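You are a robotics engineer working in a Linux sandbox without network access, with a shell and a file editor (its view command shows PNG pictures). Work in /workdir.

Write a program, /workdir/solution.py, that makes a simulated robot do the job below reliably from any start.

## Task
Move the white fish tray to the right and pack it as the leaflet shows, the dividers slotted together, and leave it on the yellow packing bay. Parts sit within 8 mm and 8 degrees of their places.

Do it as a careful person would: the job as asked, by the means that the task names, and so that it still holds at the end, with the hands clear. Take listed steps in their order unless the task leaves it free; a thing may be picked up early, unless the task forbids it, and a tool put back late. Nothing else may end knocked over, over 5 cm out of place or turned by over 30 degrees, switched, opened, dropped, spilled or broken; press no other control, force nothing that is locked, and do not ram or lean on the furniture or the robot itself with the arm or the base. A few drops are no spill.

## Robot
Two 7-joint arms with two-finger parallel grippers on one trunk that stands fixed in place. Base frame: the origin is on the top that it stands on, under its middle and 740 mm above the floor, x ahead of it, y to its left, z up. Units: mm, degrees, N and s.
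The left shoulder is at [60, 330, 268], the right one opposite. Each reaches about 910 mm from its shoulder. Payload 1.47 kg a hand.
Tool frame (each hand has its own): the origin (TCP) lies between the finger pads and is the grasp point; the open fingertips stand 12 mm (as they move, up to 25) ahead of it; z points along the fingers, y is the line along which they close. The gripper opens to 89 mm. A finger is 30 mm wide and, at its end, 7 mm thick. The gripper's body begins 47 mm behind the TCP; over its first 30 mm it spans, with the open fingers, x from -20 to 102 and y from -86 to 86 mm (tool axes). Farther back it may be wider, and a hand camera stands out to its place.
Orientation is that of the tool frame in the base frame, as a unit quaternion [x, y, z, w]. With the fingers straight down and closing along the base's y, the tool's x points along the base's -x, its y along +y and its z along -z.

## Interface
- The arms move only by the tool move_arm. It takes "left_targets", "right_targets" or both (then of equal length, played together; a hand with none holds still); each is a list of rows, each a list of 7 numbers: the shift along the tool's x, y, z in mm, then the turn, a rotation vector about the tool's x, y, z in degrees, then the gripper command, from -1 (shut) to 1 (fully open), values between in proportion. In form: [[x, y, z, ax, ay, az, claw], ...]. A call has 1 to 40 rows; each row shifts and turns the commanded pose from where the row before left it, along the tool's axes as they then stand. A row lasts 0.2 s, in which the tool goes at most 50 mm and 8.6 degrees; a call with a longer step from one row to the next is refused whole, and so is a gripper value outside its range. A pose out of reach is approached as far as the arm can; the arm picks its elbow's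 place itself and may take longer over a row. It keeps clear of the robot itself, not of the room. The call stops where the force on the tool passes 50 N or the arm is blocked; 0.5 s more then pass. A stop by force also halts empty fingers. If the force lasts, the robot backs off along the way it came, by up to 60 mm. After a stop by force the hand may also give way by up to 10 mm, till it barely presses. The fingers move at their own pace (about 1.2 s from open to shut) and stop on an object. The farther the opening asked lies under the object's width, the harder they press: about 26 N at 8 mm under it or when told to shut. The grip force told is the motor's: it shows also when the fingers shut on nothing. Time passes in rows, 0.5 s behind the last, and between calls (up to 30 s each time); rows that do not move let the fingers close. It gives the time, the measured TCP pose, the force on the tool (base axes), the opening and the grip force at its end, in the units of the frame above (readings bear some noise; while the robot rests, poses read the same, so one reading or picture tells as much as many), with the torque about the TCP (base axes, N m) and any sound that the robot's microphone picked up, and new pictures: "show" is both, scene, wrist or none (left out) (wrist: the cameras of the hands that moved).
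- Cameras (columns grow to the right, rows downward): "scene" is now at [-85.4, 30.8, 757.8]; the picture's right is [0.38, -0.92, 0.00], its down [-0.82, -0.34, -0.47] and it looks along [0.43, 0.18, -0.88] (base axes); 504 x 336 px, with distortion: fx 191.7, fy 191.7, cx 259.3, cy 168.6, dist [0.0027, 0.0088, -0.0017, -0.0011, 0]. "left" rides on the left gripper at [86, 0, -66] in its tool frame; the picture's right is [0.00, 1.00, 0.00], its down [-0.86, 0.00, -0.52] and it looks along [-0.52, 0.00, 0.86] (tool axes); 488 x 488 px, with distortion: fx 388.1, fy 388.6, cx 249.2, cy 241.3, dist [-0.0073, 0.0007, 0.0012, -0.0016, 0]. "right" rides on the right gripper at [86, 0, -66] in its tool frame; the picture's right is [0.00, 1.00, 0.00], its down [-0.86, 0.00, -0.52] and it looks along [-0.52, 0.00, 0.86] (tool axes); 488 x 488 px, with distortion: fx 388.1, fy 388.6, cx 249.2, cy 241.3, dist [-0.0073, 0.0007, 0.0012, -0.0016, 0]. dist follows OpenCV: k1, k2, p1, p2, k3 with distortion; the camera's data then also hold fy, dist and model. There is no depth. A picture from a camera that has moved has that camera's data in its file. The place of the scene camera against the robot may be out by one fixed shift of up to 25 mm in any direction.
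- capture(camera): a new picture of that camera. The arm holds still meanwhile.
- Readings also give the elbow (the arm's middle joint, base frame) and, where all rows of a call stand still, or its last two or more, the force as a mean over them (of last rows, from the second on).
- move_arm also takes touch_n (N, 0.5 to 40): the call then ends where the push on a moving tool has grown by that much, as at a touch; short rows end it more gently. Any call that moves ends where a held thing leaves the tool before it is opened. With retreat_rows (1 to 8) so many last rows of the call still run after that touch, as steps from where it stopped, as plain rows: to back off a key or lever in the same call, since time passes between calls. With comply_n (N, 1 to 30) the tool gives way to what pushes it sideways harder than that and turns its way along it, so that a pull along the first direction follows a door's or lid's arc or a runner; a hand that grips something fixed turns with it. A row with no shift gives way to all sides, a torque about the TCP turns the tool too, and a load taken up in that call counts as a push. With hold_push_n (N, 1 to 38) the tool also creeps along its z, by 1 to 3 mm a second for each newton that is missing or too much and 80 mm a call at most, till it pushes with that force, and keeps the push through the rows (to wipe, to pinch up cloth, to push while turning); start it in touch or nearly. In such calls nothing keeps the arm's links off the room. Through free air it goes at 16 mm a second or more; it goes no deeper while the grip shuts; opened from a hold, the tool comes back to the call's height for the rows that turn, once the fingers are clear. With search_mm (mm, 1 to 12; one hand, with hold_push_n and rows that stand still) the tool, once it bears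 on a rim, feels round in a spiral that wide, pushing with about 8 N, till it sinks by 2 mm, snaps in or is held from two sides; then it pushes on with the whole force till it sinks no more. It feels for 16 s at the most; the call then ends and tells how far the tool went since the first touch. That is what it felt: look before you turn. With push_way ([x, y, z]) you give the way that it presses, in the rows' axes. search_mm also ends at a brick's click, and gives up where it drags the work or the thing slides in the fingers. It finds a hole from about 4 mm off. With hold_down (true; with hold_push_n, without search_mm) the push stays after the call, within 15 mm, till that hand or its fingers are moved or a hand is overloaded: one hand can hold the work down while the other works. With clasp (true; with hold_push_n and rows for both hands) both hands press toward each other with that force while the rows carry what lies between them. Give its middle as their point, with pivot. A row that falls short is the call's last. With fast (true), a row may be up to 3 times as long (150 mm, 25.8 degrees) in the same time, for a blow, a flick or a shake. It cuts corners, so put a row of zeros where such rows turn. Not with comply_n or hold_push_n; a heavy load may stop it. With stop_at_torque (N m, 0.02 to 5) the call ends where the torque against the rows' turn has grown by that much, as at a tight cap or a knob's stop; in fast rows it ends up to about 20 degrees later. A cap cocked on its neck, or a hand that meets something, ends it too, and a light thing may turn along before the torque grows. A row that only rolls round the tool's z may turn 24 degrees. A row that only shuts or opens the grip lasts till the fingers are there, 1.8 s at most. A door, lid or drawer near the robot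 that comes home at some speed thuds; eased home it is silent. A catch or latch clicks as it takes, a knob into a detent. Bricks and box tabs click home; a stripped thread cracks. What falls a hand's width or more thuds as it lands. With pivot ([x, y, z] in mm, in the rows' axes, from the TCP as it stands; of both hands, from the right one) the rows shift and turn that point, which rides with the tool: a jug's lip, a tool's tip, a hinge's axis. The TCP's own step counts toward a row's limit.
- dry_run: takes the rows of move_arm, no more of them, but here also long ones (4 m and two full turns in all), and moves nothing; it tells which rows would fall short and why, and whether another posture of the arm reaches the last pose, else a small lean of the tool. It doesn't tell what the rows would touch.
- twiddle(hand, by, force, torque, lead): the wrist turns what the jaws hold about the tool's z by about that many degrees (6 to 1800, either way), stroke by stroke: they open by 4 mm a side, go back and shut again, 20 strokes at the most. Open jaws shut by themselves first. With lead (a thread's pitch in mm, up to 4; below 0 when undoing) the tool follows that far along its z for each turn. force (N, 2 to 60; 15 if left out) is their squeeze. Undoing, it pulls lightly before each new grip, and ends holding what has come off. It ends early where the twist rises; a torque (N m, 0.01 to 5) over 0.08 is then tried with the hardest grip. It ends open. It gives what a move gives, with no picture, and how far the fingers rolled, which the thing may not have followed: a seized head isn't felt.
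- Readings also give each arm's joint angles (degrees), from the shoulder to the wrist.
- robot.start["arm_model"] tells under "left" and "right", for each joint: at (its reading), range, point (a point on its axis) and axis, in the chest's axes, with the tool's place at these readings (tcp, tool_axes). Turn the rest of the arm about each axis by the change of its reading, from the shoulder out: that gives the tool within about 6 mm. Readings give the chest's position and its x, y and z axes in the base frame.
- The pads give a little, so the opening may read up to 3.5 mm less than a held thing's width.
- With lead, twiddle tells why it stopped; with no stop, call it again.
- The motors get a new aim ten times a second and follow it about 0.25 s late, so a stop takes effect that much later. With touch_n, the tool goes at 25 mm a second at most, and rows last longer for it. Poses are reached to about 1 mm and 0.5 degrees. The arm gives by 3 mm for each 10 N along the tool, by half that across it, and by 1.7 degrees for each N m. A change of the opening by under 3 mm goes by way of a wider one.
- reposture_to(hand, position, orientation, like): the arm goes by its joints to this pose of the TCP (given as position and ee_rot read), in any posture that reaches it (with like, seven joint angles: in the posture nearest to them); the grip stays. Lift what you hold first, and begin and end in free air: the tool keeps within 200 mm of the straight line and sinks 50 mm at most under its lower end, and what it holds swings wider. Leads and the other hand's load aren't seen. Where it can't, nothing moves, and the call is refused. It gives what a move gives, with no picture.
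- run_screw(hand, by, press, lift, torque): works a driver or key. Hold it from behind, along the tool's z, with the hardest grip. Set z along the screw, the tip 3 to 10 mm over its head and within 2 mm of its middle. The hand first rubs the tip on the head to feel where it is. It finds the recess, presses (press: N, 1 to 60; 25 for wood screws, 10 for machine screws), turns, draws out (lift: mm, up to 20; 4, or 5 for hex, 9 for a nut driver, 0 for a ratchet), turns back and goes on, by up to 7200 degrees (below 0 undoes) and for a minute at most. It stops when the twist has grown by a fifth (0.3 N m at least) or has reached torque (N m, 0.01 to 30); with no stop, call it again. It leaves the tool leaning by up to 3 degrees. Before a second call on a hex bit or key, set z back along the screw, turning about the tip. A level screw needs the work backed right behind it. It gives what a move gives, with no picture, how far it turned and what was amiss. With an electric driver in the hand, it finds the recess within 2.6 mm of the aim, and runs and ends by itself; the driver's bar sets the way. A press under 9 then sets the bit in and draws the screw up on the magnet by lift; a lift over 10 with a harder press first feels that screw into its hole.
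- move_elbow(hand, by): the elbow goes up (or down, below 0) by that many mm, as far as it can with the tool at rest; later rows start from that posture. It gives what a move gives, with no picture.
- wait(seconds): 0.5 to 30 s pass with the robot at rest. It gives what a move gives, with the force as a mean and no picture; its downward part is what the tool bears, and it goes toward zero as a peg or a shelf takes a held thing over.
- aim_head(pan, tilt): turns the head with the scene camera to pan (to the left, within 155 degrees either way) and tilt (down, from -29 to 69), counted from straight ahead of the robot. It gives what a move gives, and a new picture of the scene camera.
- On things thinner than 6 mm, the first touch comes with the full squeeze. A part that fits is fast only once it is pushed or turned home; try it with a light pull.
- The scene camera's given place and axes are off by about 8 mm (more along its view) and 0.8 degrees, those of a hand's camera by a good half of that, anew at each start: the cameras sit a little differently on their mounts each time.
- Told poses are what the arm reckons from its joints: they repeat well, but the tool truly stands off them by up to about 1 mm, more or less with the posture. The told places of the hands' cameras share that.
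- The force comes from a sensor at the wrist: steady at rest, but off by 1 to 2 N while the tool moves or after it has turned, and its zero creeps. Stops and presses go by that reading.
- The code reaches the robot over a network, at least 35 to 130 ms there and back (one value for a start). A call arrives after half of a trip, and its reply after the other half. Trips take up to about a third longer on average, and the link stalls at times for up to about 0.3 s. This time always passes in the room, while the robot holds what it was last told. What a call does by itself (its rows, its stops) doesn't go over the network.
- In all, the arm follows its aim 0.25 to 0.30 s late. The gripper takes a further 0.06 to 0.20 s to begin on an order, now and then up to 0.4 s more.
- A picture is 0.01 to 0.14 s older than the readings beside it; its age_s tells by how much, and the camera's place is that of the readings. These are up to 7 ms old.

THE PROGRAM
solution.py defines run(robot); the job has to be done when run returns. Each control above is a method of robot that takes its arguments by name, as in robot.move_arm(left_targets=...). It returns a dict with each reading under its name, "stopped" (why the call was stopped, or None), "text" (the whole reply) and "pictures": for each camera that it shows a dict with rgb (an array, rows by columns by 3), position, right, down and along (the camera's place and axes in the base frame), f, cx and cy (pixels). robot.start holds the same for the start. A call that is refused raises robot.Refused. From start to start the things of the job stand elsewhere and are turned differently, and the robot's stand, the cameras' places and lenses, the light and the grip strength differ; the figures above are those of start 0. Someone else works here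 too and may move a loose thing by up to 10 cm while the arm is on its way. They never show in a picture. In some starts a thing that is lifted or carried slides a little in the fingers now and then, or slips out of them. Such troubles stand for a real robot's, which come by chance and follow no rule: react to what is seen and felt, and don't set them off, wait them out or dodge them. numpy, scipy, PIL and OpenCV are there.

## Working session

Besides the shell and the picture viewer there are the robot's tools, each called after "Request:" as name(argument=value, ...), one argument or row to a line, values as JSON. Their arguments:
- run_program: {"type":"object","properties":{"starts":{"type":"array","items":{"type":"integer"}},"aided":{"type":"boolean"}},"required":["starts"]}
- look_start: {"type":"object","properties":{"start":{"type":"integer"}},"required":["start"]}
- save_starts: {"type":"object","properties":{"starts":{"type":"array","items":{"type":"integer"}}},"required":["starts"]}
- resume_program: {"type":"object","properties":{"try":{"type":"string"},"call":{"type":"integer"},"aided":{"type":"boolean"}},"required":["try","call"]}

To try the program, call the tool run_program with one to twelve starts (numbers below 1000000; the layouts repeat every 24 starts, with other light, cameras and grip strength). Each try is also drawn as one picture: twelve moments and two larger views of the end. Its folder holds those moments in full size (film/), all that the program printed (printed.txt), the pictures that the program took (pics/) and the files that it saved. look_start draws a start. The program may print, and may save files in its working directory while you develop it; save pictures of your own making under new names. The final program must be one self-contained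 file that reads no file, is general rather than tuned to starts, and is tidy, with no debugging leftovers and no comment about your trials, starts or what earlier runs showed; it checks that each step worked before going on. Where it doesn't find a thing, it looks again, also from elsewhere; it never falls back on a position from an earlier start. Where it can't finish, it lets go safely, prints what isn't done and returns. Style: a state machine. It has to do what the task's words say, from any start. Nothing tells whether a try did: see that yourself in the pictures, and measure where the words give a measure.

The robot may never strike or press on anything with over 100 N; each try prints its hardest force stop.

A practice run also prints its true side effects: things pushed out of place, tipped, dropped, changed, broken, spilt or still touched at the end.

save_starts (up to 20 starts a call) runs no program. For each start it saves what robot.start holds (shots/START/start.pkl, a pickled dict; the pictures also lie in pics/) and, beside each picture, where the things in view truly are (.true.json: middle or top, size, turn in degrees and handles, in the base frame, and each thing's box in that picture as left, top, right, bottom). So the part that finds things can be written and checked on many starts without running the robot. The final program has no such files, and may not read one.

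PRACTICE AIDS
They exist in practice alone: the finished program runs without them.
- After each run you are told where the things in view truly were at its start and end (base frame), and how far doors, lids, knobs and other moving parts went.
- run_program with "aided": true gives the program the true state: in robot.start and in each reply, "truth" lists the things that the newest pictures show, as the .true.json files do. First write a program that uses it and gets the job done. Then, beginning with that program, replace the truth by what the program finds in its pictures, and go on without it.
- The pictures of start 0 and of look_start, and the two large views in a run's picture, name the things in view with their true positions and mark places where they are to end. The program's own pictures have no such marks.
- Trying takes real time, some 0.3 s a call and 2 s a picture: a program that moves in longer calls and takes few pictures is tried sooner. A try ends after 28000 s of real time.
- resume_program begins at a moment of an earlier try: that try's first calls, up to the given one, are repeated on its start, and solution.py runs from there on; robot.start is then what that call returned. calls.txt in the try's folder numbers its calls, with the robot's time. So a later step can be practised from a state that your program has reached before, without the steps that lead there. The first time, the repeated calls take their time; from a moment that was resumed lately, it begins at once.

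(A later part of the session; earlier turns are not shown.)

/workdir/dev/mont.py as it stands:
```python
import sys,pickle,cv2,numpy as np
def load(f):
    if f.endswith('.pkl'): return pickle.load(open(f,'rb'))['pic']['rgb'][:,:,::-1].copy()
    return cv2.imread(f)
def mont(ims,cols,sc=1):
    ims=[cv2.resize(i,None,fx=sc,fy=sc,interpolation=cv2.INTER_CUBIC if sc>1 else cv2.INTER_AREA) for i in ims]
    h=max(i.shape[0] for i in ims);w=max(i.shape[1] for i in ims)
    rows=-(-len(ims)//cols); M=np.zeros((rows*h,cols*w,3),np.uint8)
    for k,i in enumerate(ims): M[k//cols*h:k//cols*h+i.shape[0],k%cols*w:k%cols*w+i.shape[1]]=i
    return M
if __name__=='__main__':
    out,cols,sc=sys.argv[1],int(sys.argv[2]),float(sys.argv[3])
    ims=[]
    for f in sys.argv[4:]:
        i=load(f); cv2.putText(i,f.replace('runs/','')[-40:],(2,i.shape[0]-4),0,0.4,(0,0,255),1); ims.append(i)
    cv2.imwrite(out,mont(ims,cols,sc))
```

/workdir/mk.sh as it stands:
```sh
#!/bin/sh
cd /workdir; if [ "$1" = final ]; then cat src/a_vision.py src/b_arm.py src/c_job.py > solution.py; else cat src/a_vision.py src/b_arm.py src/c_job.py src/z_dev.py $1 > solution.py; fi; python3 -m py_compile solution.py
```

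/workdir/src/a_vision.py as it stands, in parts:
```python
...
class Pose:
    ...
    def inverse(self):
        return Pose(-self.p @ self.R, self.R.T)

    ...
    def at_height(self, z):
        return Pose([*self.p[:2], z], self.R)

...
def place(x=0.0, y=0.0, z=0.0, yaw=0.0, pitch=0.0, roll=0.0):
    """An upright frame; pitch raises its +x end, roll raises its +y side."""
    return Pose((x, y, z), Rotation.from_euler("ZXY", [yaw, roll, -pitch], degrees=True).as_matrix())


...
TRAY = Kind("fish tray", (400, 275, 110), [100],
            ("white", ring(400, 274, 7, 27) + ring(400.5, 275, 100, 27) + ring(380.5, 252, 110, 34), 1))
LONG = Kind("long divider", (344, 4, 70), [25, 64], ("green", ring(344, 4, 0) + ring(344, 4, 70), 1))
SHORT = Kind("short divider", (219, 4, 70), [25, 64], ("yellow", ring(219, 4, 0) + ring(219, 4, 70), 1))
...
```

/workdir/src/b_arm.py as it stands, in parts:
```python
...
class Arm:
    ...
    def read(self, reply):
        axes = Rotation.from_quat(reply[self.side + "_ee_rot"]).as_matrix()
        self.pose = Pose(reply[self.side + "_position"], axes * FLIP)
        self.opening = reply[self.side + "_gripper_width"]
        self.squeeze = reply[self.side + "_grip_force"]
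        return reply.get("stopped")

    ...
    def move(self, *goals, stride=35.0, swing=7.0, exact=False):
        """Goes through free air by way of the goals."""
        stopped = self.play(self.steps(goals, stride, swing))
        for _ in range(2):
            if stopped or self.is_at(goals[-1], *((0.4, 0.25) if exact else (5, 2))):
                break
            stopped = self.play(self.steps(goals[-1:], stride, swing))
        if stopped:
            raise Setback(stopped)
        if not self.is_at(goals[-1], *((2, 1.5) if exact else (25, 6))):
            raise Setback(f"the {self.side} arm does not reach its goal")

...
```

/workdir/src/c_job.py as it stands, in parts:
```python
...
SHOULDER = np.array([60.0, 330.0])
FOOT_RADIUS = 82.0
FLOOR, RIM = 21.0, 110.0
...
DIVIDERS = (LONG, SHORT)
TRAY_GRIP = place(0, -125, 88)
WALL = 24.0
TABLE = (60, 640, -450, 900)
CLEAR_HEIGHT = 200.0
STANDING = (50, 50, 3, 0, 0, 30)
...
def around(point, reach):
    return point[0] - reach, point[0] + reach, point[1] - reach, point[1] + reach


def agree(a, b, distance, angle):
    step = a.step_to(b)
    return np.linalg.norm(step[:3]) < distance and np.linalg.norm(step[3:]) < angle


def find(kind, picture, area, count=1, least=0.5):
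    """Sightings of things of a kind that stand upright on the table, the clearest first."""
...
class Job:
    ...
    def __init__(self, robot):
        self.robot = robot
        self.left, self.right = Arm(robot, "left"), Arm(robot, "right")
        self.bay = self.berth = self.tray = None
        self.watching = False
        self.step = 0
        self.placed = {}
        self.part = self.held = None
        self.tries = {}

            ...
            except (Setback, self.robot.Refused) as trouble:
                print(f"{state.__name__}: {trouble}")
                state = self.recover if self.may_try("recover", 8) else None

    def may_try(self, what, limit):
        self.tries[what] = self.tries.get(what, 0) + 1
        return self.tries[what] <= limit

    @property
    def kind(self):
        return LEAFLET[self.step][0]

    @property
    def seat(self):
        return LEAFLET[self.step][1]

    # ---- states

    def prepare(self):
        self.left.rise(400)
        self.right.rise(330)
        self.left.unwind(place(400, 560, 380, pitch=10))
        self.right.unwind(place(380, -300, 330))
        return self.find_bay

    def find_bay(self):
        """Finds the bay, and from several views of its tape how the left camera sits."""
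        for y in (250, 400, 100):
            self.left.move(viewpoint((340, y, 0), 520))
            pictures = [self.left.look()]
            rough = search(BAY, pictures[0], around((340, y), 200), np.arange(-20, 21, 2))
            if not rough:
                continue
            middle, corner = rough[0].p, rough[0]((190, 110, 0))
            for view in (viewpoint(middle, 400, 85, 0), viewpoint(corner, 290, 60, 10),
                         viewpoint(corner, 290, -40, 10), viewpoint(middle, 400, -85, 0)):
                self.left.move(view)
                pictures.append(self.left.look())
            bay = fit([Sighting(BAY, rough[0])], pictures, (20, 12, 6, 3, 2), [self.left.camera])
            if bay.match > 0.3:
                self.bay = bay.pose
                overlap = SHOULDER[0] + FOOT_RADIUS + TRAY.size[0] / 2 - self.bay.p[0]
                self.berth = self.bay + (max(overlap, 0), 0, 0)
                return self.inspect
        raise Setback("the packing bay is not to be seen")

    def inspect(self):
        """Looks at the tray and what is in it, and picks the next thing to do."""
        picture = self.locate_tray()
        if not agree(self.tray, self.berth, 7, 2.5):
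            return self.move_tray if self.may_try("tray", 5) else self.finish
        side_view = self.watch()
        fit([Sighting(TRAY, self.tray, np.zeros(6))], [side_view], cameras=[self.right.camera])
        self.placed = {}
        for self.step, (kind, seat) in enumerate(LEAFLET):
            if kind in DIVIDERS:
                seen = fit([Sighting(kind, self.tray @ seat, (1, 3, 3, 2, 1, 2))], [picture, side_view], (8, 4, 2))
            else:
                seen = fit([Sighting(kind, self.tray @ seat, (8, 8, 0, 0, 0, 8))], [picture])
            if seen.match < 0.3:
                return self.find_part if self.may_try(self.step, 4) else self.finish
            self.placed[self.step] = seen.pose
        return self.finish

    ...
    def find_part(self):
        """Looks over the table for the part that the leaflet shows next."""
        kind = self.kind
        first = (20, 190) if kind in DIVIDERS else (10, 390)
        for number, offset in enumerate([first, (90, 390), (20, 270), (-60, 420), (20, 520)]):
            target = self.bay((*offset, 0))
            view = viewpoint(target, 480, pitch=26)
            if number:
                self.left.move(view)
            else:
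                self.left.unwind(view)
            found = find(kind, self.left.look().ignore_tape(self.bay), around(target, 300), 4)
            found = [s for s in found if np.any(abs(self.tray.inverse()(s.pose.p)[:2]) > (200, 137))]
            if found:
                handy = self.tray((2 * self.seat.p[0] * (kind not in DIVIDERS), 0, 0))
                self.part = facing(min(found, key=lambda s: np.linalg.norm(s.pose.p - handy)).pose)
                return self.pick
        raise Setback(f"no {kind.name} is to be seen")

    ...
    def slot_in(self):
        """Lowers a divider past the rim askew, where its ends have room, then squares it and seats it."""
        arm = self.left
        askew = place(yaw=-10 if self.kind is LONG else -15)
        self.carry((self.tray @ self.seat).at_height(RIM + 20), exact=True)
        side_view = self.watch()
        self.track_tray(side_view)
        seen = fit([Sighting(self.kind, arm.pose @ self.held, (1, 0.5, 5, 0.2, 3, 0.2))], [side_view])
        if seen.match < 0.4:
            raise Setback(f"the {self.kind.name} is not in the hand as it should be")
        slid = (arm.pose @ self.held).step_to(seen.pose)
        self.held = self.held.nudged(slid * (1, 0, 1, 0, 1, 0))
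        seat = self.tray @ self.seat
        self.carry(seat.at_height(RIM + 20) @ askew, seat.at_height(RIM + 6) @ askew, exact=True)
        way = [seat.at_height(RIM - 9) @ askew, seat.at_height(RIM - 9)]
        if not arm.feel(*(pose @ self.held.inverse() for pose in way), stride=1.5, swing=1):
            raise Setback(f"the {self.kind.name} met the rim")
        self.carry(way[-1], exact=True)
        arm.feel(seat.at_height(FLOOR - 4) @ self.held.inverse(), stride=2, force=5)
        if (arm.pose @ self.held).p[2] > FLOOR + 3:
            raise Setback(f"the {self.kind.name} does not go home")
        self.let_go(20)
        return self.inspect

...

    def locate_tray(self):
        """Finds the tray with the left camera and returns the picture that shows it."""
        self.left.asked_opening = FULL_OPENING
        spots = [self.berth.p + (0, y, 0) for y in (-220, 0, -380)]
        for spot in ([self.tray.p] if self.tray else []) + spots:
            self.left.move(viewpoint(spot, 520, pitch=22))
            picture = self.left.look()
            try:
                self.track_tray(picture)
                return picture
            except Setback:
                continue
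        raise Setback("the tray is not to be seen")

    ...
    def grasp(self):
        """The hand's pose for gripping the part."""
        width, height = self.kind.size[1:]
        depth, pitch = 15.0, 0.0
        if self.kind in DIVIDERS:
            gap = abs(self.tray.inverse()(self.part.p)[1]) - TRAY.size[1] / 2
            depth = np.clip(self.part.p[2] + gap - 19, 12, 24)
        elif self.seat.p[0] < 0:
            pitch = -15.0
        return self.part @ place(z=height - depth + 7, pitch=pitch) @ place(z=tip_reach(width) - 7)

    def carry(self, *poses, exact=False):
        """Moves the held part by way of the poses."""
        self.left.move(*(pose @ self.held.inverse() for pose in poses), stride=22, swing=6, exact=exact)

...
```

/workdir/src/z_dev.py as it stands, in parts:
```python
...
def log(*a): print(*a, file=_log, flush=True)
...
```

```bash
cd /workdir; python3 - <<'E'
s=open('src/b_arm.py').read()
s=s.replace('((0.4, 0.25) if exact else (5, 2))','((1, 0.6) if exact else (5, 2))').replace('((2, 1.5) if exact','((2.5, 1.5) if exact')
open('src/b_arm.py','w').write(s)
s=open('src/c_job.py').read()
s=s.replace('''                overlap = SHOULDER[0] + FOOT_RADIUS + TRAY.size[0] / 2 - self.bay.p[0]
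                self.berth = self.bay + (max(overlap, 0), 0, 0)
''','''                for seen in find(LONG, pictures[0], around(self.bay.p, 260)):
                    self.make_room(seen.pose)
''')
s=s.replace('''        self.bay = self.berth = self.tray = None
''','''        self.bay = self.tray = None
        self.leeway = 0.0
''')
s=s.replace('''    # ---- states
''','''    @property
    def berth(self):
        """Where the tray belongs: as near the bay's middle as the left arm's foot allows."""
        overlap = SHOULDER[0] + FOOT_RADIUS + TRAY.size[0] / 2 - self.bay.p[0]
        return self.bay + (max(overlap, 0), -self.leeway, 0)

    # ---- states
''')
s=s.replace('''    def locate_tray(self):''','''    def make_room(self, divider):
        """Keeps the tray aside for now if the knuckles would not pass between it and the divider."""
        gap = self.bay.inverse()(divider.p)[1] - TRAY.size[1] / 2
        self.leeway = max(self.leeway, min(KNUCKLE_ROOM - gap, KNUCKLE_ROOM))

    def locate_tray(self):''')
s=s.replace('WALL = 24.0\n','WALL = 24.0\nKNUCKLE_ROOM = 52.0\n')
s=s.replace('''        if not agree(self.tray, self.berth, 7, 2.5):
            return self.move_tray if self.may_try("tray", 5) else self.finish
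''','''        if not agree(self.tray, self.berth, 9, 3):
            return self.move_tray if self.may_try("tray", 6) else self.finish
''')
s=s.replace('''            if seen.match < 0.3:
                return self.find_part''','''            if self.leeway and kind not in DIVIDERS:
                self.leeway = 0.0
                return self.inspect
            if seen.match < 0.3:
                return self.find_part''')
s=s.replace('''            gap = abs(self.tray.inverse()(self.part.p)[1]) - TRAY.size[1] / 2
            depth = np.clip(self.part.p[2] + gap - 19, 12, 24)
''','''            depth = 20.0
''')
s=s.replace('''            if found:
                handy''','''            found = [s for s in found if s.match * s.in_view > 0.65 * max(t.match * t.in_view for t in found)]
            if found:
                handy''')
open('src/c_job.py','w').write(s)
E
./mk.sh; cat > lg.sh <<'E'
#!/bin/sh
sed 's/stopped in row [0-9]* ([a-z]* hand): //; s/the force on the tool changed by as much as was asked.*/touch/; s/  */ /g; s/\[ /[/g; s/ \]/]/g; s/-0\.\([] ]\)/0\1/g; s/\.\([] ]\)/\1/g'"; s/{'touch_n': \([0-9.]*\)}/t\1/" /workdir/runs/$1/log.txt
E
chmod +x lg.sh
```

```text
(no output)
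```

Request:
run_program(
  starts=[0],
  aided=true,
)

```text
start 0: the program ran to its end; ended at 141 s after 79 calls; force stops 0; side effects: ft long is still touched; ft short0 is still touched; picture: runs/013_start0/film.png
truly, at the start (base frame, mm): yellow packing bay top [315.0, 275.0, 0.0], turned 90.0 degrees; white fish tray middle [318.0, -71.0, 55.0], turned -171.0 degrees; long divider middle [336.0, 452.0, 35.0], turned -177.0 degrees; short divider middle [335.0, 505.0, 41.0], turned -180.0 degrees; short divider middle [335.0, 539.0, 41.0], turned -180.0 degrees; salmon portion middle [475.0, 602.0, 15.0], turned 172.0 degrees; cod portion middle [322.0, 745.0, 15.0], turned -171.0 degrees; small ice pack middle [459.0, 733.0, 12.0], turned 160.0 degrees; cod portion middle [340.0, 609.0, 15.0], turned -168.0 degrees
truly, at the end (base frame, mm): yellow packing bay top [315.0, 275.0, 0.0], turned 90.0 degrees; white fish tray middle [342.0, 263.0, 55.0], turned -180.0 degrees; long divider middle [343.0, 263.0, 56.0], turned -180.0 degrees; short divider middle [401.0, 263.0, 77.0], turned -90.0 degrees; short divider middle [335.0, 539.0, 41.0], turned -180.0 degrees; salmon portion middle [475.0, 602.0, 15.0], turned 172.0 degrees; cod portion middle [322.0, 745.0, 15.0], turned -171.0 degrees; small ice pack middle [459.0, 733.0, 12.0], turned 160.0 degrees; salmon portion middle [177.0, 612.0, 15.0], turned -178.0 degrees; cod portion middle [340.0, 609.0, 15.0], turned -168.0 degrees; small ice pack middle [184.0, 740.0, 12.0], turned -176.0 degrees
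slot_in: the short divider does not go home
```

```bash
cd /workdir; ./lg.sh 013_start0 | awk '/STATE pick/{p=1} p' | sed 's/ j \[[^]]*\]//'; python3 dev/mont.py pics/m.png 3 1.2 runs/013_start0/snap*right_slot_in.pkl runs/013_start0/film/$(ls runs/013_start0/film | tail -1)
```

```text
STATE pick step 0 cpu 4
 #39 move l 7 66.8 [336.5 450.3 173.8 3.6 -0.2 -0.5] F [1.9 1.1 4.7] w 18.0 0.1 
 #40 snap015_left_pick.pkl
 fit long divider [335.9 452.2 -0.8 3.2 0 0] step [-0.3 0.6 0.3 0 0 -0.1] match 0.96 view 0.74 ERR [-0.1 0.2 -0.8 0.2]
 #41 move l 4 68.3 [335.6 452.2 108.2 3.2 0 0.1] F [1.7 1.2 4.8] w 18.0 0.1 
 #42 move l 12 t4.0 71.7 [336.3 452.2 73.8 3.2 0.1 0.1] F [0.3 0.3 0.5] w 18.0 0.0 STOP touch
 #43 move l 1 t4.0 73.2 [336.1 453.1 74.3 3.2 0.1 0.2] F [-0.2 0.1 0.1] w 18.0 0.1 
 #44 move l 2 74.8 [336.1 452.8 74.1 3 0.1 0] F [-0.4 -0.3 0.2] w 3.9 23.8 
 #45 move l 4 76.1 [335.4 452.5 98.6 3 0.1 0.1] F [-0.2 -0.5 -0.6] w 3.9 23.9 
 #46 move l 6 77.9 [336.2 452.6 204.8 3 0.1 0] F [0 -0.1 -0.5] w 3.9 23.4 
STATE slot_in step 0 cpu 4
 #47 move l 9 80.3 [342.2 263.7 205.2 0.2 0.1 -0.1] F [-0.2 0 -0.2] w 3.9 23.6 
 #48 snap016_right_slot_in.pkl
 TRUE long divider [342 263 166 0 0]
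 fit fish tray [341.7 263.6 0 0.3 0 0] step [0 0 0 0 0 0] match 0.66 view 1.00 ERR [-0.3 0.6 0 0.3]
 fit long divider [341.7 263.9 130.1 0.5 0.1 0.4] step [-0.3 0.3 -0.2 0.5 -0.1 0.1] match 0.90 view 1.00 ERR [-0.4 0.6 -0.9 0.5]
 #49 move l 3 81.7 [342.7 263.9 191.2 -10.1 0.1 -0.2] F [-0.2 0 -0.4] w 3.9 23.7 
 #50 move l 11 t4.0 84.5 [342.4 264.1 175.7 -10 -0.1 0.2] F [0.2 0 0] w 3.9 23.3 
 #51 move l 11 t4.0 87.3 [342.3 264.1 175.6 0 0.1 -0.3] F [0 -0.1 -0.2] w 3.9 23.5 
 #52 move l 1 88.0 [342.3 263.9 176.6 0 -0.1 0.2] F [-0.1 -0.1 -0.3] w 3.9 23.6 
 #53 move l 40 t5 96.6 [342.2 263.5 96.6 0 -0.1 0.2] F [0 0.3 -0.3] w 3.9 23.7 
 #54 move l 3 t5 97.9 [343 263.5 95 0 0.1 0.2] F [-0.1 0 0.4] w 3.9 23.9 STOP touch
 #55 move l 2 t5 99.1 [343 263.4 95.3 0 0 -0.2] F [0.2 -0.5 0.8] w 3.9 23.3 STOP touch
 #56 move l 2 100.5 [342.8 263.4 95 0 0 -0.2] F [0 -0.1 -0.3] w 24.0 0.0 
 #57 move l 4 101.9 [342.2 263.4 124.9 0 0 -0.2] F [0.2 0 -0.4] w 24.0 0.1 
 #58 move l 4 103.2 [343.1 263.8 200 0 0.1 -0.2] F [0.3 -0.3 -0.2] w 24.0 0.0 
STATE inspect step 0 cpu 4
 #59 move l 7 105.3 [370.1 263.8 420.8 0.2 21.8 0.1] F [-0.2 0.9 0.1] w 88.8 0.0 
 #60 snap017_left_inspect.pkl
 TRUE long divider [342 263 56 0 0]
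 fit fish tray [341.9 263.9 0 0.3 0 0] step [0.2 0.3 0 0 0 0] match 0.86 view 1.00 ERR [-0.1 0.9 0 0.3]
 #61 snap018_right_inspect.pkl
 fit fish tray [341.9 263.9 0 0.3 0 0] step [0 0 0 0 0 0] match 0.84 view 1.00 ERR [-0.1 0.9 0 0.3]
 mount [-0.26, -4.91, -2.56, -0.63, -0.61, -1.14]
 fit long divider [342.4 264.2 19.7 0.2 -0.1 0.7] step [0.6 0.3 -1.3 0.7 0.1 0] match 0.94 view 1.00 ERR [0.5 0.8 -1.3 0.2]
 fit short divider [400.3 264.1 21 90.3 0 0] step [0 0 0 0 0 0] match 0.00 view 1.00 ERR [65.3 -240.9 15 -89.7]
STATE find_part step 1 cpu 4
 #62 repo l 0 107.3 [329.6 465.3 381 -0.1 26.1 0.1] F [0 1 -0.3] w 88.8 0.0 
 #63 snap019_left_find_part.pkl
 fit short divider [335.6 505.6 4.7 0.2 0 0] step [-2.1 -2 1.7 0 0 0.2] match 0.92 view 1.00 ERR [0.6 0.6 -1.3 0.2]
 fit short divider [335.4 539.7 4.9 0.1 0 0] step [1.7 0.2 1.9 0 0 0.1] match 0.97 view 1.00 ERR [0.4 0.7 -1.1 0.1]
 fit short divider [505.4 539.1 2.7 -0.9 0 0] step [-0.6 3.5 -0.3 0 0 3.1] match 0.22 view 0.84 ERR [170.4 0.1 -3.3 -0.9]
 fit short divider [487.7 467.6 2.9 -28.8 0 0] step [-3.6 2.7 -0.1 0 0 -2.8] match 0.06 view 0.96 ERR [152.7 -37.4 -3.1 -28.8]
STATE pick step 1 cpu 5
 #64 move l 7 109.8 [334.8 505.1 178.8 0.1 -0.1 -0.2] F [-0.2 -0.2 0.1] w 17.7 0.0 
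 #65 snap020_left_pick.pkl
 fit short divider [335 505.4 5 0.1 0 0] step [-0.6 -0.2 0.3 0 0 -0.1] match 0.97 view 0.88 ERR [0 0.4 -1 0.1]
 #66 move l 4 111.3 [335.3 505.1 114.6 0.1 0 -0.2] F [-0.2 -0.3 -0.1] w 17.7 0.0 
 #67 move l 12 t4.0 114.3 [335.7 505.3 80 0.1 -0.1 0.3] F [-0.1 -0.1 -0.4] w 17.7 0.0 
 #68 move l 2 115.9 [335.6 505.2 79.8 0.1 -0.1 0.3] F [0.1 -0.3 -0.1] w 3.9 23.3 
 #69 move l 4 117.2 [335.6 504.8 104.5 0.1 -0.1 0.3] F [0.1 -0.2 -0.4] w 3.9 23.1 
 #70 move l 6 119.0 [335.3 504.7 205.1 0.1 -0.1 0.3] F [-0.1 0 -0.7] w 3.9 24.3 
STATE slot_in step 1 cpu 5
 #71 move l 16 122.8 [401.7 265.8 204.7 90.4 0 0.2] F [-0.4 -0.7 -1.7] w 3.9 23.8 
 #72 move l 1 123.5 [400.8 264.2 204.4 90.3 -0.1 0.2] F [-0.2 -0.5 -1.5] w 3.9 23.7 
 #73 snap021_right_slot_in.pkl
 TRUE short divider [401 263 166 90 0]
 fit fish tray [341.9 263.9 0 0.3 0 0] step [0 0.1 0 0 0 0] match 0.80 view 1.00 ERR [-0.1 0.9 0 0.3]
 fit short divider [400.3 264.3 129.9 90.3 1.1 0.1] step [0.6 0.2 0.2 0.2 -1.1 0] match 0.69 view 1.00 ERR [-0.7 0.6 -1.1 0.3]
 #74 move l 4 125.1 [400.3 265.9 190.6 75.5 -1.5 0.5] F [-0.5 -0.1 -1.5] w 3.9 23.4 
 #75 move l 11 t4.0 127.8 [401.4 265.1 175.1 75 -1.1 0.7] F [0.1 0 -0.1] w 3.9 23.1 
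 #76 move l 16 t4.0 131.6 [401.4 264.8 176.2 90.5 -1.4 0.1] F [-0.3 -0.1 -0.5] w 3.9 23.8 
 #77 move l 1 132.4 [401.1 265.8 174.9 89.8 -0.9 0.4] F [0 -0.1 -0.5] w 3.9 23.7 
 #78 move l 40 t5 139.4 [400.7 264.7 115.7 90.4 -1.4 0.2] F [-0.6 0.1 0.7] w 3.9 23.0 STOP touch
 #79 move l 17 t5 140.7 [401 264.5 115.7 90.3 -1.4 0.2] F [0.1 0 -0.2] w 3.9 23.9 STOP touch
SETBACK the short divider does not go home
STATE recover step 1 cpu 5
```

View /workdir/pics/m.png

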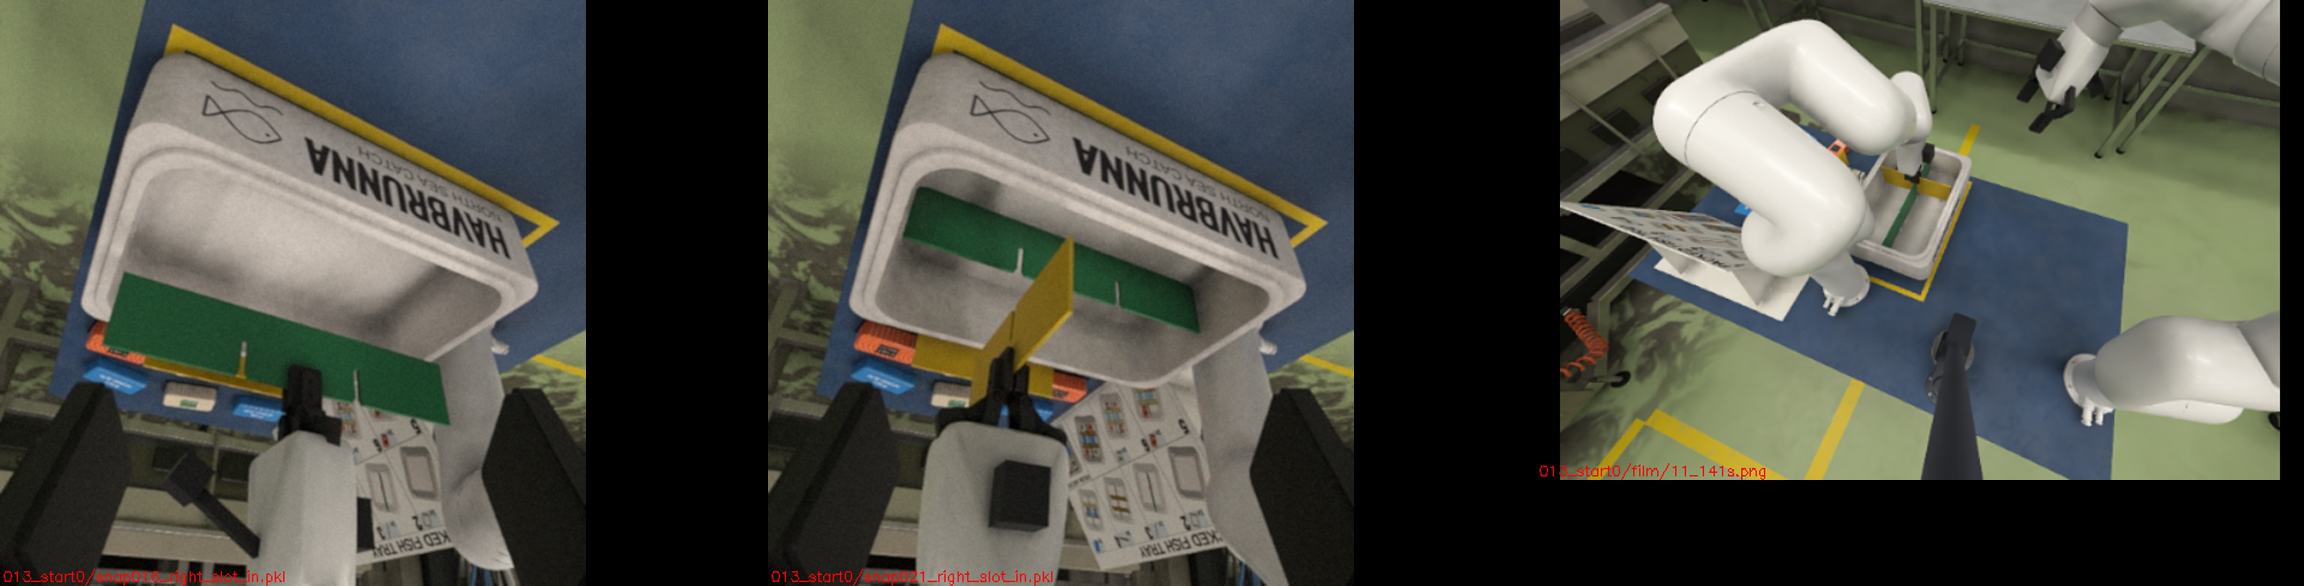

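```bash
cd /workdir; python3 - <<'E'
s=open('src/c_job.py').read()
s=s.replace('''        askew = place(yaw=-10 if self.kind is LONG else -15)
        self.carry((self.tray @ self.seat).at_height(RIM + 20), exact=True)
''','''        askew = place(yaw=10 if self.kind is LONG else -15)
        self.carry(self.tray @ place(z=RIM + 15, yaw=20))
''')
s=s.replace('''        depth, pitch = 15.0, 0.0
        if self.kind in DIVIDERS:
            depth = 20.0
''','''        along, depth, pitch = 0.0, 15.0, 0.0
        if self.kind in DIVIDERS:
            along, depth = 23.0 * (self.kind is SHORT), 20.0
''').replace('place(z=height - depth + 7, pitch=pitch)','place(along, 0, height - depth + 7, pitch=pitch)')
open('src/c_job.py','w').write(s)
E
./mk.sh
```

```text
(no output)
```

Request:
run_program(
  starts=[0],
  aided=true,
)

```text
start 0: the program ran to its end; ended at 483 s after 289 calls; force stops 0; side effects: ft cod0 is still touched; picture: runs/014_start0/film.png
truly, at the start (base frame, mm): yellow packing bay top [315.0, 275.0, 0.0], turned 90.0 degrees; white fish tray middle [318.0, -71.0, 55.0], turned -171.0 degrees; long divider middle [336.0, 452.0, 35.0], turned -177.0 degrees; short divider middle [335.0, 505.0, 41.0], turned -180.0 degrees; short divider middle [335.0, 539.0, 41.0], turned -180.0 degrees; salmon portion middle [475.0, 602.0, 15.0], turned 172.0 degrees; cod portion middle [322.0, 745.0, 15.0], turned -171.0 degrees; small ice pack middle [459.0, 733.0, 12.0], turned 160.0 degrees; cod portion middle [340.0, 609.0, 15.0], turned -168.0 degrees
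truly, at the end (base frame, mm): white fish tray middle [343.0, 276.0, 55.0], turned 180.0 degrees; long divider middle [344.0, 276.0, 56.0], turned -180.0 degrees; short divider middle [402.0, 276.0, 56.0], turned -90.0 degrees; short divider middle [285.0, 276.0, 56.0], turned -90.0 degrees; salmon portion middle [461.0, 221.0, 36.0], turned 180.0 degrees; cod portion middle [460.0, 332.0, 68.0], turned -180.0 degrees; small ice pack middle [343.0, 219.0, 33.0], turned 180.0 degrees; salmon portion middle [226.0, 331.0, 36.0], turned -180.0 degrees; cod portion middle [461.0, 331.0, 36.0], turned 180.0 degrees; small ice pack middle [345.0, 332.0, 33.0], turned 180.0 degrees
pick: the fingers missed the salmon portion
lay_in: the cod portion does not go into its cell
```

```bash
cd /workdir; ./lg.sh 014_start0 | awk '/STATE slot_in step 1/{p=1} p' | sed 's/ j \[[^]]*\]//' | awk '/^STATE/{s=$2} s=="slot_in"||s=="lay_in"||/TRUE|SETB/' | grep -v snap | cut -c1-150 | head -120
```

```text
STATE slot_in step 1 cpu 5
 #78 move l 11 129.6 [363.6 271.8 198.1 20.1 0 -0.1] F [0.1 0.1 -0.4] w 3.9 24.1 
 TRUE short divider [342 264 160 20 0]
 fit fish tray [342.1 263.9 0 0.2 0 0] step [0 0 0 0 0 0] match 0.70 view 1.00 ERR [0.1 0.9 0 0.2]
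 fit short divider [342.1 263.7 124.3 20 0.7 0] step [0.4 0 0.7 0 -0.8 0] match 0.66 view 1.00 ERR [-0.3 -0.5 -0.7 0]
 #80 move l 11 132.6 [406.3 288 190.2 75.5 -0.7 -0.3] F [-0.3 -0.5 -1] w 3.9 23.9 
 #81 move l 1 133.4 [406.6 287.3 188.9 75.5 -1 0] F [-0.5 -0.4 -1] w 3.9 23.4 
 #82 move l 10 t4.0 136.0 [406.1 286.5 176.1 75.4 -0.2 0.1] F [0 0.1 -0.1] w 3.9 23.5 
 #83 move l 15 t4.0 139.6 [400.4 287.8 174.1 90.3 -1.1 -0.1] F [-0.1 -0.4 -0.6] w 3.9 23.6 
 #84 move l 1 140.3 [400.3 287.9 173.9 90.3 -1.1 -0.1] F [-0.1 -0.3 -0.6] w 3.9 24.0 
 #85 move l 40 t5 148.9 [400.8 287.4 94.9 90.3 -0.3 0] F [-0.2 0.1 1.6] w 3.9 23.5 
 #86 move l 2 t5 150.0 [400.9 287.3 94.6 90.3 -0.1 0.1] F [0.2 -0.1 0.6] w 3.9 23.5 STOP touch
 #87 move l 3 t5 151.2 [400.8 287.7 94.8 90.4 -0.3 -0.2] F [-0.2 0.3 1.8] w 3.9 24.0 STOP touch
 #88 move l 2 152.6 [400.8 287.8 94.8 90.5 -0.8 -0.3] F [0 0.1 -0.1] w 24.0 0.2 
 #89 move l 4 154.0 [400.4 287.4 124.6 90.4 -0.6 -0.3] F [0.1 0 0] w 24.0 0.1 
 #90 move l 4 155.3 [400.6 287.7 199.6 90.4 -0.6 -0.3] F [-0.3 -0.2 0.1] w 24.0 0.1 
 TRUE short divider [401 265 56 91 0]
STATE slot_in step 2 cpu 6
 #103 move l 13 175.5 [364.3 271.8 200.9 20 -0.2 -0.1] F [0 0 0] w 3.9 23.8 
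 TRUE short divider [343 264 162 20 0]
 fit fish tray [342 264 0 0.2 0 0] step [0 0.1 0 0 0 0] match 0.68 view 1.00 ERR [0 1 0 0.2]
 fit short divider [342.5 264.1 126.1 20.1 0.5 0.2] step [-0.1 0.4 0.6 0.1 -0.4 0] match 0.79 view 1.00 ERR [-0.8 -0.1 -0.9 0.1]
 #105 move l 11 178.4 [288.9 287.3 190.8 75.2 -0.6 0] F [-0.6 0.2 -1.2] w 3.9 23.6 
 #106 move l 11 t4.0 181.2 [290 286.5 174.6 75.2 -0.6 0] F [0 0 -0.1] w 3.9 23.4 
 #107 move l 15 t4.0 184.8 [284.5 287.5 176.5 90.4 -1.1 0.1] F [-0.2 -0.1 -0.7] w 3.9 23.4 
 #108 move l 1 185.6 [282.9 287.9 175.5 90.4 -0.9 -0.4] F [0.1 -0.1 -0.6] w 3.9 23.6 
 #109 move l 40 t5 194.1 [283.1 286.6 95.7 90.2 -0.7 -0.1] F [0.1 -0.2 -0.1] w 3.9 23.4 
 #110 move l 2 t5 195.3 [284.1 286.9 95.2 90.2 -0.3 0] F [-0.4 0.1 0.8] w 3.9 23.7 STOP touch
 #111 move l 3 t5 196.6 [283.7 286.6 95.2 90.2 -0.4 -0.2] F [-0.4 -0.1 1] w 3.9 23.9 STOP touch
 #112 move l 2 197.9 [283.8 286.8 95.1 90.2 -1 0] F [-0.1 -0.4 -0.1] w 24.0 0.1 
 #113 move l 4 199.3 [283.1 286.7 125.3 90.2 -1 0] F [0 0.1 -0.4] w 24.0 0.1 
 #114 move l 4 200.8 [283.2 286.9 199.6 90.2 -1 0] F [0 -0.4 -0.2] w 24.0 0.0 
 TRUE short divider [284 264 56 90 0]
 TRUE white fish tray [351 260 55 0 0]
 TRUE long divider [352 261 56 0 0]
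 TRUE short divider [410 260 56 90 0]
 TRUE short divider [293 261 56 90 0]
 TRUE white fish tray [341 277 55 0 0]
 TRUE long divider [342 277 56 0 0]
 TRUE short divider [400 277 56 91 0]
 TRUE short divider [283 277 56 91 0]
 TRUE white fish tray [343 276 55 0 0]
 TRUE long divider [344 277 56 0 0]
 TRUE short divider [402 276 56 90 0]
 TRUE short divider [285 277 56 90 0]
STATE lay_in step 3 cpu 8
 #151 move l 24 253.8 [343.7 222.2 158.5 0.3 0.2 -4.9] F [-0.6 -0.3 -1.2] w 54.0 20.6 
 TRUE small ice pack [344 220 140 1 5]
 fit fish tray [343.1 276.6 0 0.2 0 0] step [0.1 0.1 0 0 0 0] match 0.75 view 1.00 ERR [0.1 0.6 0 0.2]
 fit ice pack [344.4 220.1 127.8 0.7 0.6 -4.7] step [0.2 0.6 -0.1 -0.1 -0.6 0.3] match 0.86 view 0.73 ERR [0.2 0.1 -0.2 -0.3]
 #154 move l 2 255.1 [343.2 223.2 148.9 0.5 -0.3 -5.2] F [-0.2 -0.3 -0.9] w 54.0 20.2 
 #155 move l 17 t4.0 259.1 [342.8 222.6 82.6 0.1 -0.4 -5.4] F [-0.3 0 -1.1] w 54.0 20.5 
 #156 move l 31 t4.0 263.9 [342.8 222 65.4 0 -0.3 -5.4] F [-0.1 -0.1 -1.3] w 54.0 20.3 STOP touch
 #157 move l 14 t4.0 265.2 [343.3 222.1 64.5 0.1 -0.4 -5.3] F [-0.1 0 -0.3] w 54.0 20.7 STOP touch
 #158 move l 1 266.2 [343.2 222.2 67.3 0.1 -0.5 -6] F [-0.2 0.3 -1.1] w 54.0 20.2 
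 #159 move l 2 267.4 [343.3 222.1 67.3 0 -0.5 -6] F [0 0 0.2] w 60.3 0.0 
 #160 move l 4 268.7 [342.3 222.4 97.9 0.1 -0.5 -6] F [0.2 0.1 -0.1] w 60.3 0.1 
 #161 move l 6 270.7 [343.3 221.6 200.3 0.1 -0.5 -6] F [0.1 0 -0.1] w 60.3 0.1 
 TRUE long divider [344 280 56 0 2]
 TRUE short divider [402 279 56 90 0]
 TRUE short divider [285 279 56 90 0]
 TRUE small ice pack [343 220 33 0 0]
STATE lay_in step 4 cpu 9
 #174 move l 21 293.7 [345 330.2 160.5 0.3 0.1 4.5] F [0 0 -1.2] w 54.0 20.1 
 TRUE small ice pack [349 332 142 0 5]
 fit fish tray [343 276.5 0 0.2 0 0] step [0 0.1 0 0 0 0] match 0.73 view 1.00 ERR [0 0.5 0 0.2]
 fit ice pack [348.4 333.5 129.2 0.5 0.5 4.7] step [4.3 0.8 -0.6 0 -0.2 0.1] match 0.89 view 0.72 ERR [-0.7 0.5 0.2 0.5]
 #177 move l 2 295.0 [339 331.1 149.4 -0.3 -0.6 4.8] F [0.2 0 -0.8] w 54.0 20.0 
 #178 move l 17 t4.0 299.0 [340.4 330.9 82.6 0.2 -0.3 5] F [0.2 0.1 -0.9] w 54.0 20.9 
 #179 move l 31 t4.0 303.1 [341 330.1 68.2 0.2 -0.2 4.7] F [0.1 -0.2 -0.8] w 54.0 20.7 STOP touch
 #180 move l 16 t4.0 304.2 [341.1 330.2 67.4 0.2 -0.2 4.6] F [-0.5 0.2 -0.3] w 54.0 20.4 STOP touch
 #181 move l 1 305.0 [340.7 330.3 70.1 0.1 -0.5 5.2] F [-0.2 0.2 -1] w 54.0 20.3 
 #182 move l 2 306.1 [340.7 330.2 70.6 0.2 -0.3 5] F [-0.2 -0.1 -0.2] w 60.3 0.1 
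 #183 move l 4 307.6 [340.9 330.3 101.1 0.2 -0.3 5] F [0.1 0.3 0] w 60.3 0.0 
 #184 move l 5 309.2 [341.1 330.1 199.9 0.2 -0.3 5] F [0 0.1 -0.3] w 60.3 0.1 
 TRUE long divider [344 277 56 0 2]
 TRUE short divider [402 277 56 90 0]
 TRUE short divider [285 277 56 90 0]
 TRUE small ice pack [345 333 33 0 0]
SETBACK the fingers missed the salmon portion
 TRUE salmon portion [472 689 15 -8 0]
STATE lay_in step 5 cpu 11
 #209 move l 22 352.5 [459.5 223.2 167.4 0 0 -4.6] F [0.1 -0.1 -1.1] w 51.9 21.0 
 TRUE salmon portion [459 221 145 0 5]
 fit fish tray [343.1 276.6 0 0.2 0 0] step [0.2 0 0 0 0 0] match 0.77 view 1.00 ERR [0.1 0.6 0 0.2]
 fit salmon portion [459.5 220.1 130 0.1 0.4 -4.7] step [-0.2 -0.1 0.3 -0.1 -0.3 0.1] match 0.95 view 0.79 ERR [0.4 0.4 0 0.1]
 #212 move l 2 353.8 [459.6 223.5 155.3 0.5 -0.5 -5.4] F [0.3 -0.3 -1.2] w 51.9 20.7 
 #213 move l 17 t4.0 357.8 [460.6 224.8 88.8 -0.1 -0.3 -4.7] F [0.1 0.3 -1.2] w 51.9 20.9 
 #214 move l 31 t4.0 364.1 [461.5 222.8 64.3 0.5 -0.7 -4.9] F [-0.1 -0.2 -1.9] w 51.9 20.5 STOP touch
 #215 move l 7 t4.0 365.6 [460.4 223.2 63.4 0 -0.6 -4.9] F [-0.1 0.3 -1.3] w 51.9 20.0 STOP touch
 #216 move l 1 366.4 [460.7 222.9 66 0 -0.6 -4.9] F [0.1 0.3 -1.4] w 51.9 21.0 
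 #217 move l 2 368.0 [460.9 222.9 66.1 0 -0.6 -4.9] F [0.1 0 0.1] w 57.6 0.0 
 #218 move l 4 369.3 [460.7 222.9 96.8 0 -0.5 -4.9] F [0 0.3 0] w 57.6 0.0 
 #219 move l 6 371.1 [460.5 222.3 199.7 0 -0.5 -4.9] F [-0.1 0.4 -0.2] w 57.6 0.1 
 TRUE short divider [402 280 56 90 0]
 TRUE short divider [285 279 56 90 0]
 TRUE salmon portion [461 221 36 0 0]
 TRUE salmon portion [177 612 15 2 0]
STATE lay_in step 6 cpu 12
 #232 move l 14 393.6 [231.3 329.8 166.4 0.1 -15.2 4.8] F [-0.1 0.5 -1.5] w 51.9 20.9 
 TRUE salmon portion [227 332 144 0 5]
 fit fish tray [343.1 276.2 0 0.2 0 0] step [0.1 0 0 0 0 0] match 0.77 view 1.00 ERR [0.1 0.2 0 0.2]
 fit salmon portion [227.9 333.3 129.8 0.4 0.7 4.7] step [0.5 0.5 0.3 0 -0.7 0.1] match 0.93 view 0.80 ERR [0.8 0.1 -0.2 0.3]
 #235 move l 2 394.8 [230.3 329.3 155.2 0.1 -15.5 5.1] F [-0.1 0.5 -1.5] w 51.9 20.7 
 #236 move l 17 t4.0 398.8 [229.9 328.7 87.3 0.1 -15.5 5.1] F [0.2 0.2 -1.2] w 51.9 20.5 
 #237 move l 30 t4.0 403.2 [230.2 328.5 71.3 0 -16 5] F [0.1 -0.3 -1.1] w 51.9 20.7 STOP touch
 #238 move l 14 t4.0 404.7 [230.3 328.9 70.1 0 -16 5] F [0 -0.1 -0.8] w 51.9 20.4 STOP touch
 #239 move l 1 405.4 [230.1 328.9 73 0.1 -16 5] F [-0.8 -0.2 -1.4] w 51.9 20.9 
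 #240 move l 2 406.6 [230.3 328.8 73.4 -0.5 -16 5] F [-0.4 -0.2 0.2] w 57.6 0.2 
 #241 move l 4 408.0 [230.3 328.4 102.9 -0.5 -16 5] F [0 0.1 0.2] w 57.6 0.1 
 #242 move l 5 409.6 [230.4 328.8 200.8 -0.5 -15.9 5] F [-0.1 -0.4 0.3] w 57.6 0.0 
 TRUE short divider [402 277 56 90 0]
 TRUE short divider [285 276 56 90 0]
 TRUE salmon portion [226 331 36 0 0]
 TRUE salmon portion [461 221 36 0 0]
STATE lay_in step 7 cpu 13
 #257 move l 14 432.6 [459.5 329.4 168.3 -0.2 0.2 4.9] F [-0.2 0.1 -2.1] w 51.9 20.6 
 TRUE cod portion [461 331 146 0 5]
 fit fish tray [343.5 276.2 0 0.2 0 0] step [0.1 0.1 0 0 0 0] match 0.75 view 1.00 ERR [0.5 0.2 0 0.2]
 fit cod portion [461.3 333.1 130.7 0.1 1 4.8] step [0.7 0.5 0.1 -0.1 -0.8 0] match 0.85 view 0.79 ERR [0 0.8 -0.3 0]
```

```bash
cd /workdir; ./lg.sh 014_start0 | awk '/STATE inspect step 7/{p=1} /STATE find_part/{p=0} p' | cut -c1-150; ./lg.sh 014_start0 | awk '/STATE pick step 5/{p=1} /STATE inspect/{if(p)exit} p'| cut -c1-150; f=$(ls runs/014_start0/snap*left_inspect.pkl | tail -1); g=$(ls runs/014_start0/snap*right_inspect.pkl | tail -1); python3 dev/mont.py pics/m.png 2 1.7 $f $g
```

```text
STATE inspect step 7 cpu 14
 #269 move l 7 451.9 [370.9 275.3 419.6 -0.1 22 0.2] F [0.1 0.6 -0.1] w 88.5 0.2 j [-15 -50 15 130 13 76 -4] 
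 #270 snap071_left_inspect.pkl
 TRUE long divider [344 275 56 0 2]
 TRUE cod portion [461 331 36 0 0]
 fit fish tray [343.1 276.4 0 0.2 0 0] step [-0.4 0.1 0 0 0 0] match 0.92 view 1.00 ERR [0.1 0.4 0 0.2]
 #271 snap072_right_inspect.pkl
 TRUE cod portion [322 745 15 9 0]
 fit fish tray [343.1 276.4 0 0.2 0 0] step [0 0 0 0 0 0] match 0.84 view 1.00 ERR [0.1 0.4 0 0.2]
 mount [-1.62, -4.91, -2.22, -0.64, -0.47, -1.05]
 fit long divider [344.9 274.8 17.6 0.5 0.5 0.3] step [1.8 -1.6 -3.4 0.3 -0.5 0.3] match 0.69 view 1.00 ERR [0.5 -0.4 -3.4 0.5]
 fit short divider [403.1 276.7 20.7 90.6 0.1 -0.4] step [0.1 -1.6 -0.3 -0.4 -0.1 0.4] match 0.73 view 1.00 ERR [0.8 0.6 -0.3 0.6]
 fit short divider [281.6 276 22.3 90.2 1 3.9] step [-0.2 3.1 1.3 3.9 -1 0] match 0.61 view 1.00 ERR [-1.1 0.3 1.2 0.1]
 fit ice pack [340 215.7 21 -0.3 0 0] step [-3.3 -4.2 0 0 0 -0.4] match 0.34 view 1.00 ERR [-3 -3.3 0 -0.3]
 fit ice pack [341.1 332 21 -0.3 0 0] step [-1.8 -0.8 0 0 0 -0.5] match 0.43 view 1.00 ERR [-3.9 0 0 -0.3]
 fit salmon portion [461.6 221.9 21 0.2 0 0] step [1.7 1.7 0 0 0 0] match 0.88 view 1.00 ERR [0.6 0.9 0 0.2]
 fit salmon portion [226.4 331.1 21 0 0 0] step [0.1 -1.4 0 0 0 -0.1] match 0.59 view 1.00 ERR [0.4 0.1 0 0]
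 fit cod portion [461.2 331.3 21 -0.3 0 0] step [1.6 -1.9 0 0 0 -0.4] match 0.25 view 1.00 ERR [0.2 0.3 0 -0.3]
STATE pick step 5 cpu 10
 #190 move l 11 318.4 [475.8 603.7 107.2 -7.9 0.1 -0.2] F [0.4 -0.2 0] w 66.0 0.0 j [-34 14 0 120 0 46 -42] 
 #191 snap052_left_pick.pkl
 fit salmon portion [475.2 603.1 0 -7.8 0 0] step [-0.9 -0.4 0 0 0 0.2] match 0.97 view 1.00 ERR [0.2 1.1 0 0.2]
 #192 move l 2 319.6 [474.9 603.6 72.2 -7.9 -0.3 0.3] F [0 -0.2 -0.2] w 66.0 0.1 j [-33 18 0 122 0 40 -41] 
 #193 move l 12 t4.0 322.7 [475.7 603.6 38.1 -7.9 0.1 -0.1] F [0.2 -0.1 0] w 66.0 0.1 j [-33 22 0 122 0 35 -42] 
 #194 move l 2 324.1 [475.7 603.6 38 -7.9 0.1 -0.1] F [-0.1 0.1 0.1] w 44.7 0.1 j [-33 22 0 122 0 35 -42] 
SETBACK the fingers missed the salmon portion
STATE recover step 5 cpu 10
 #195 move l 2 325.2 [475.7 603.6 37.9 -7.9 0.1 -0.1] F [0.1 0.1 0] w 52.8 0.1 j [-33 22 0 122 0 35 -42] 
 #196 move l 9 328.4 [475.1 604.4 199.2 -7.9 0.1 -0.1] F [-0.2 0 0] w 52.8 0.1 j [-33 7 -1 114 0 60 -42] 
```

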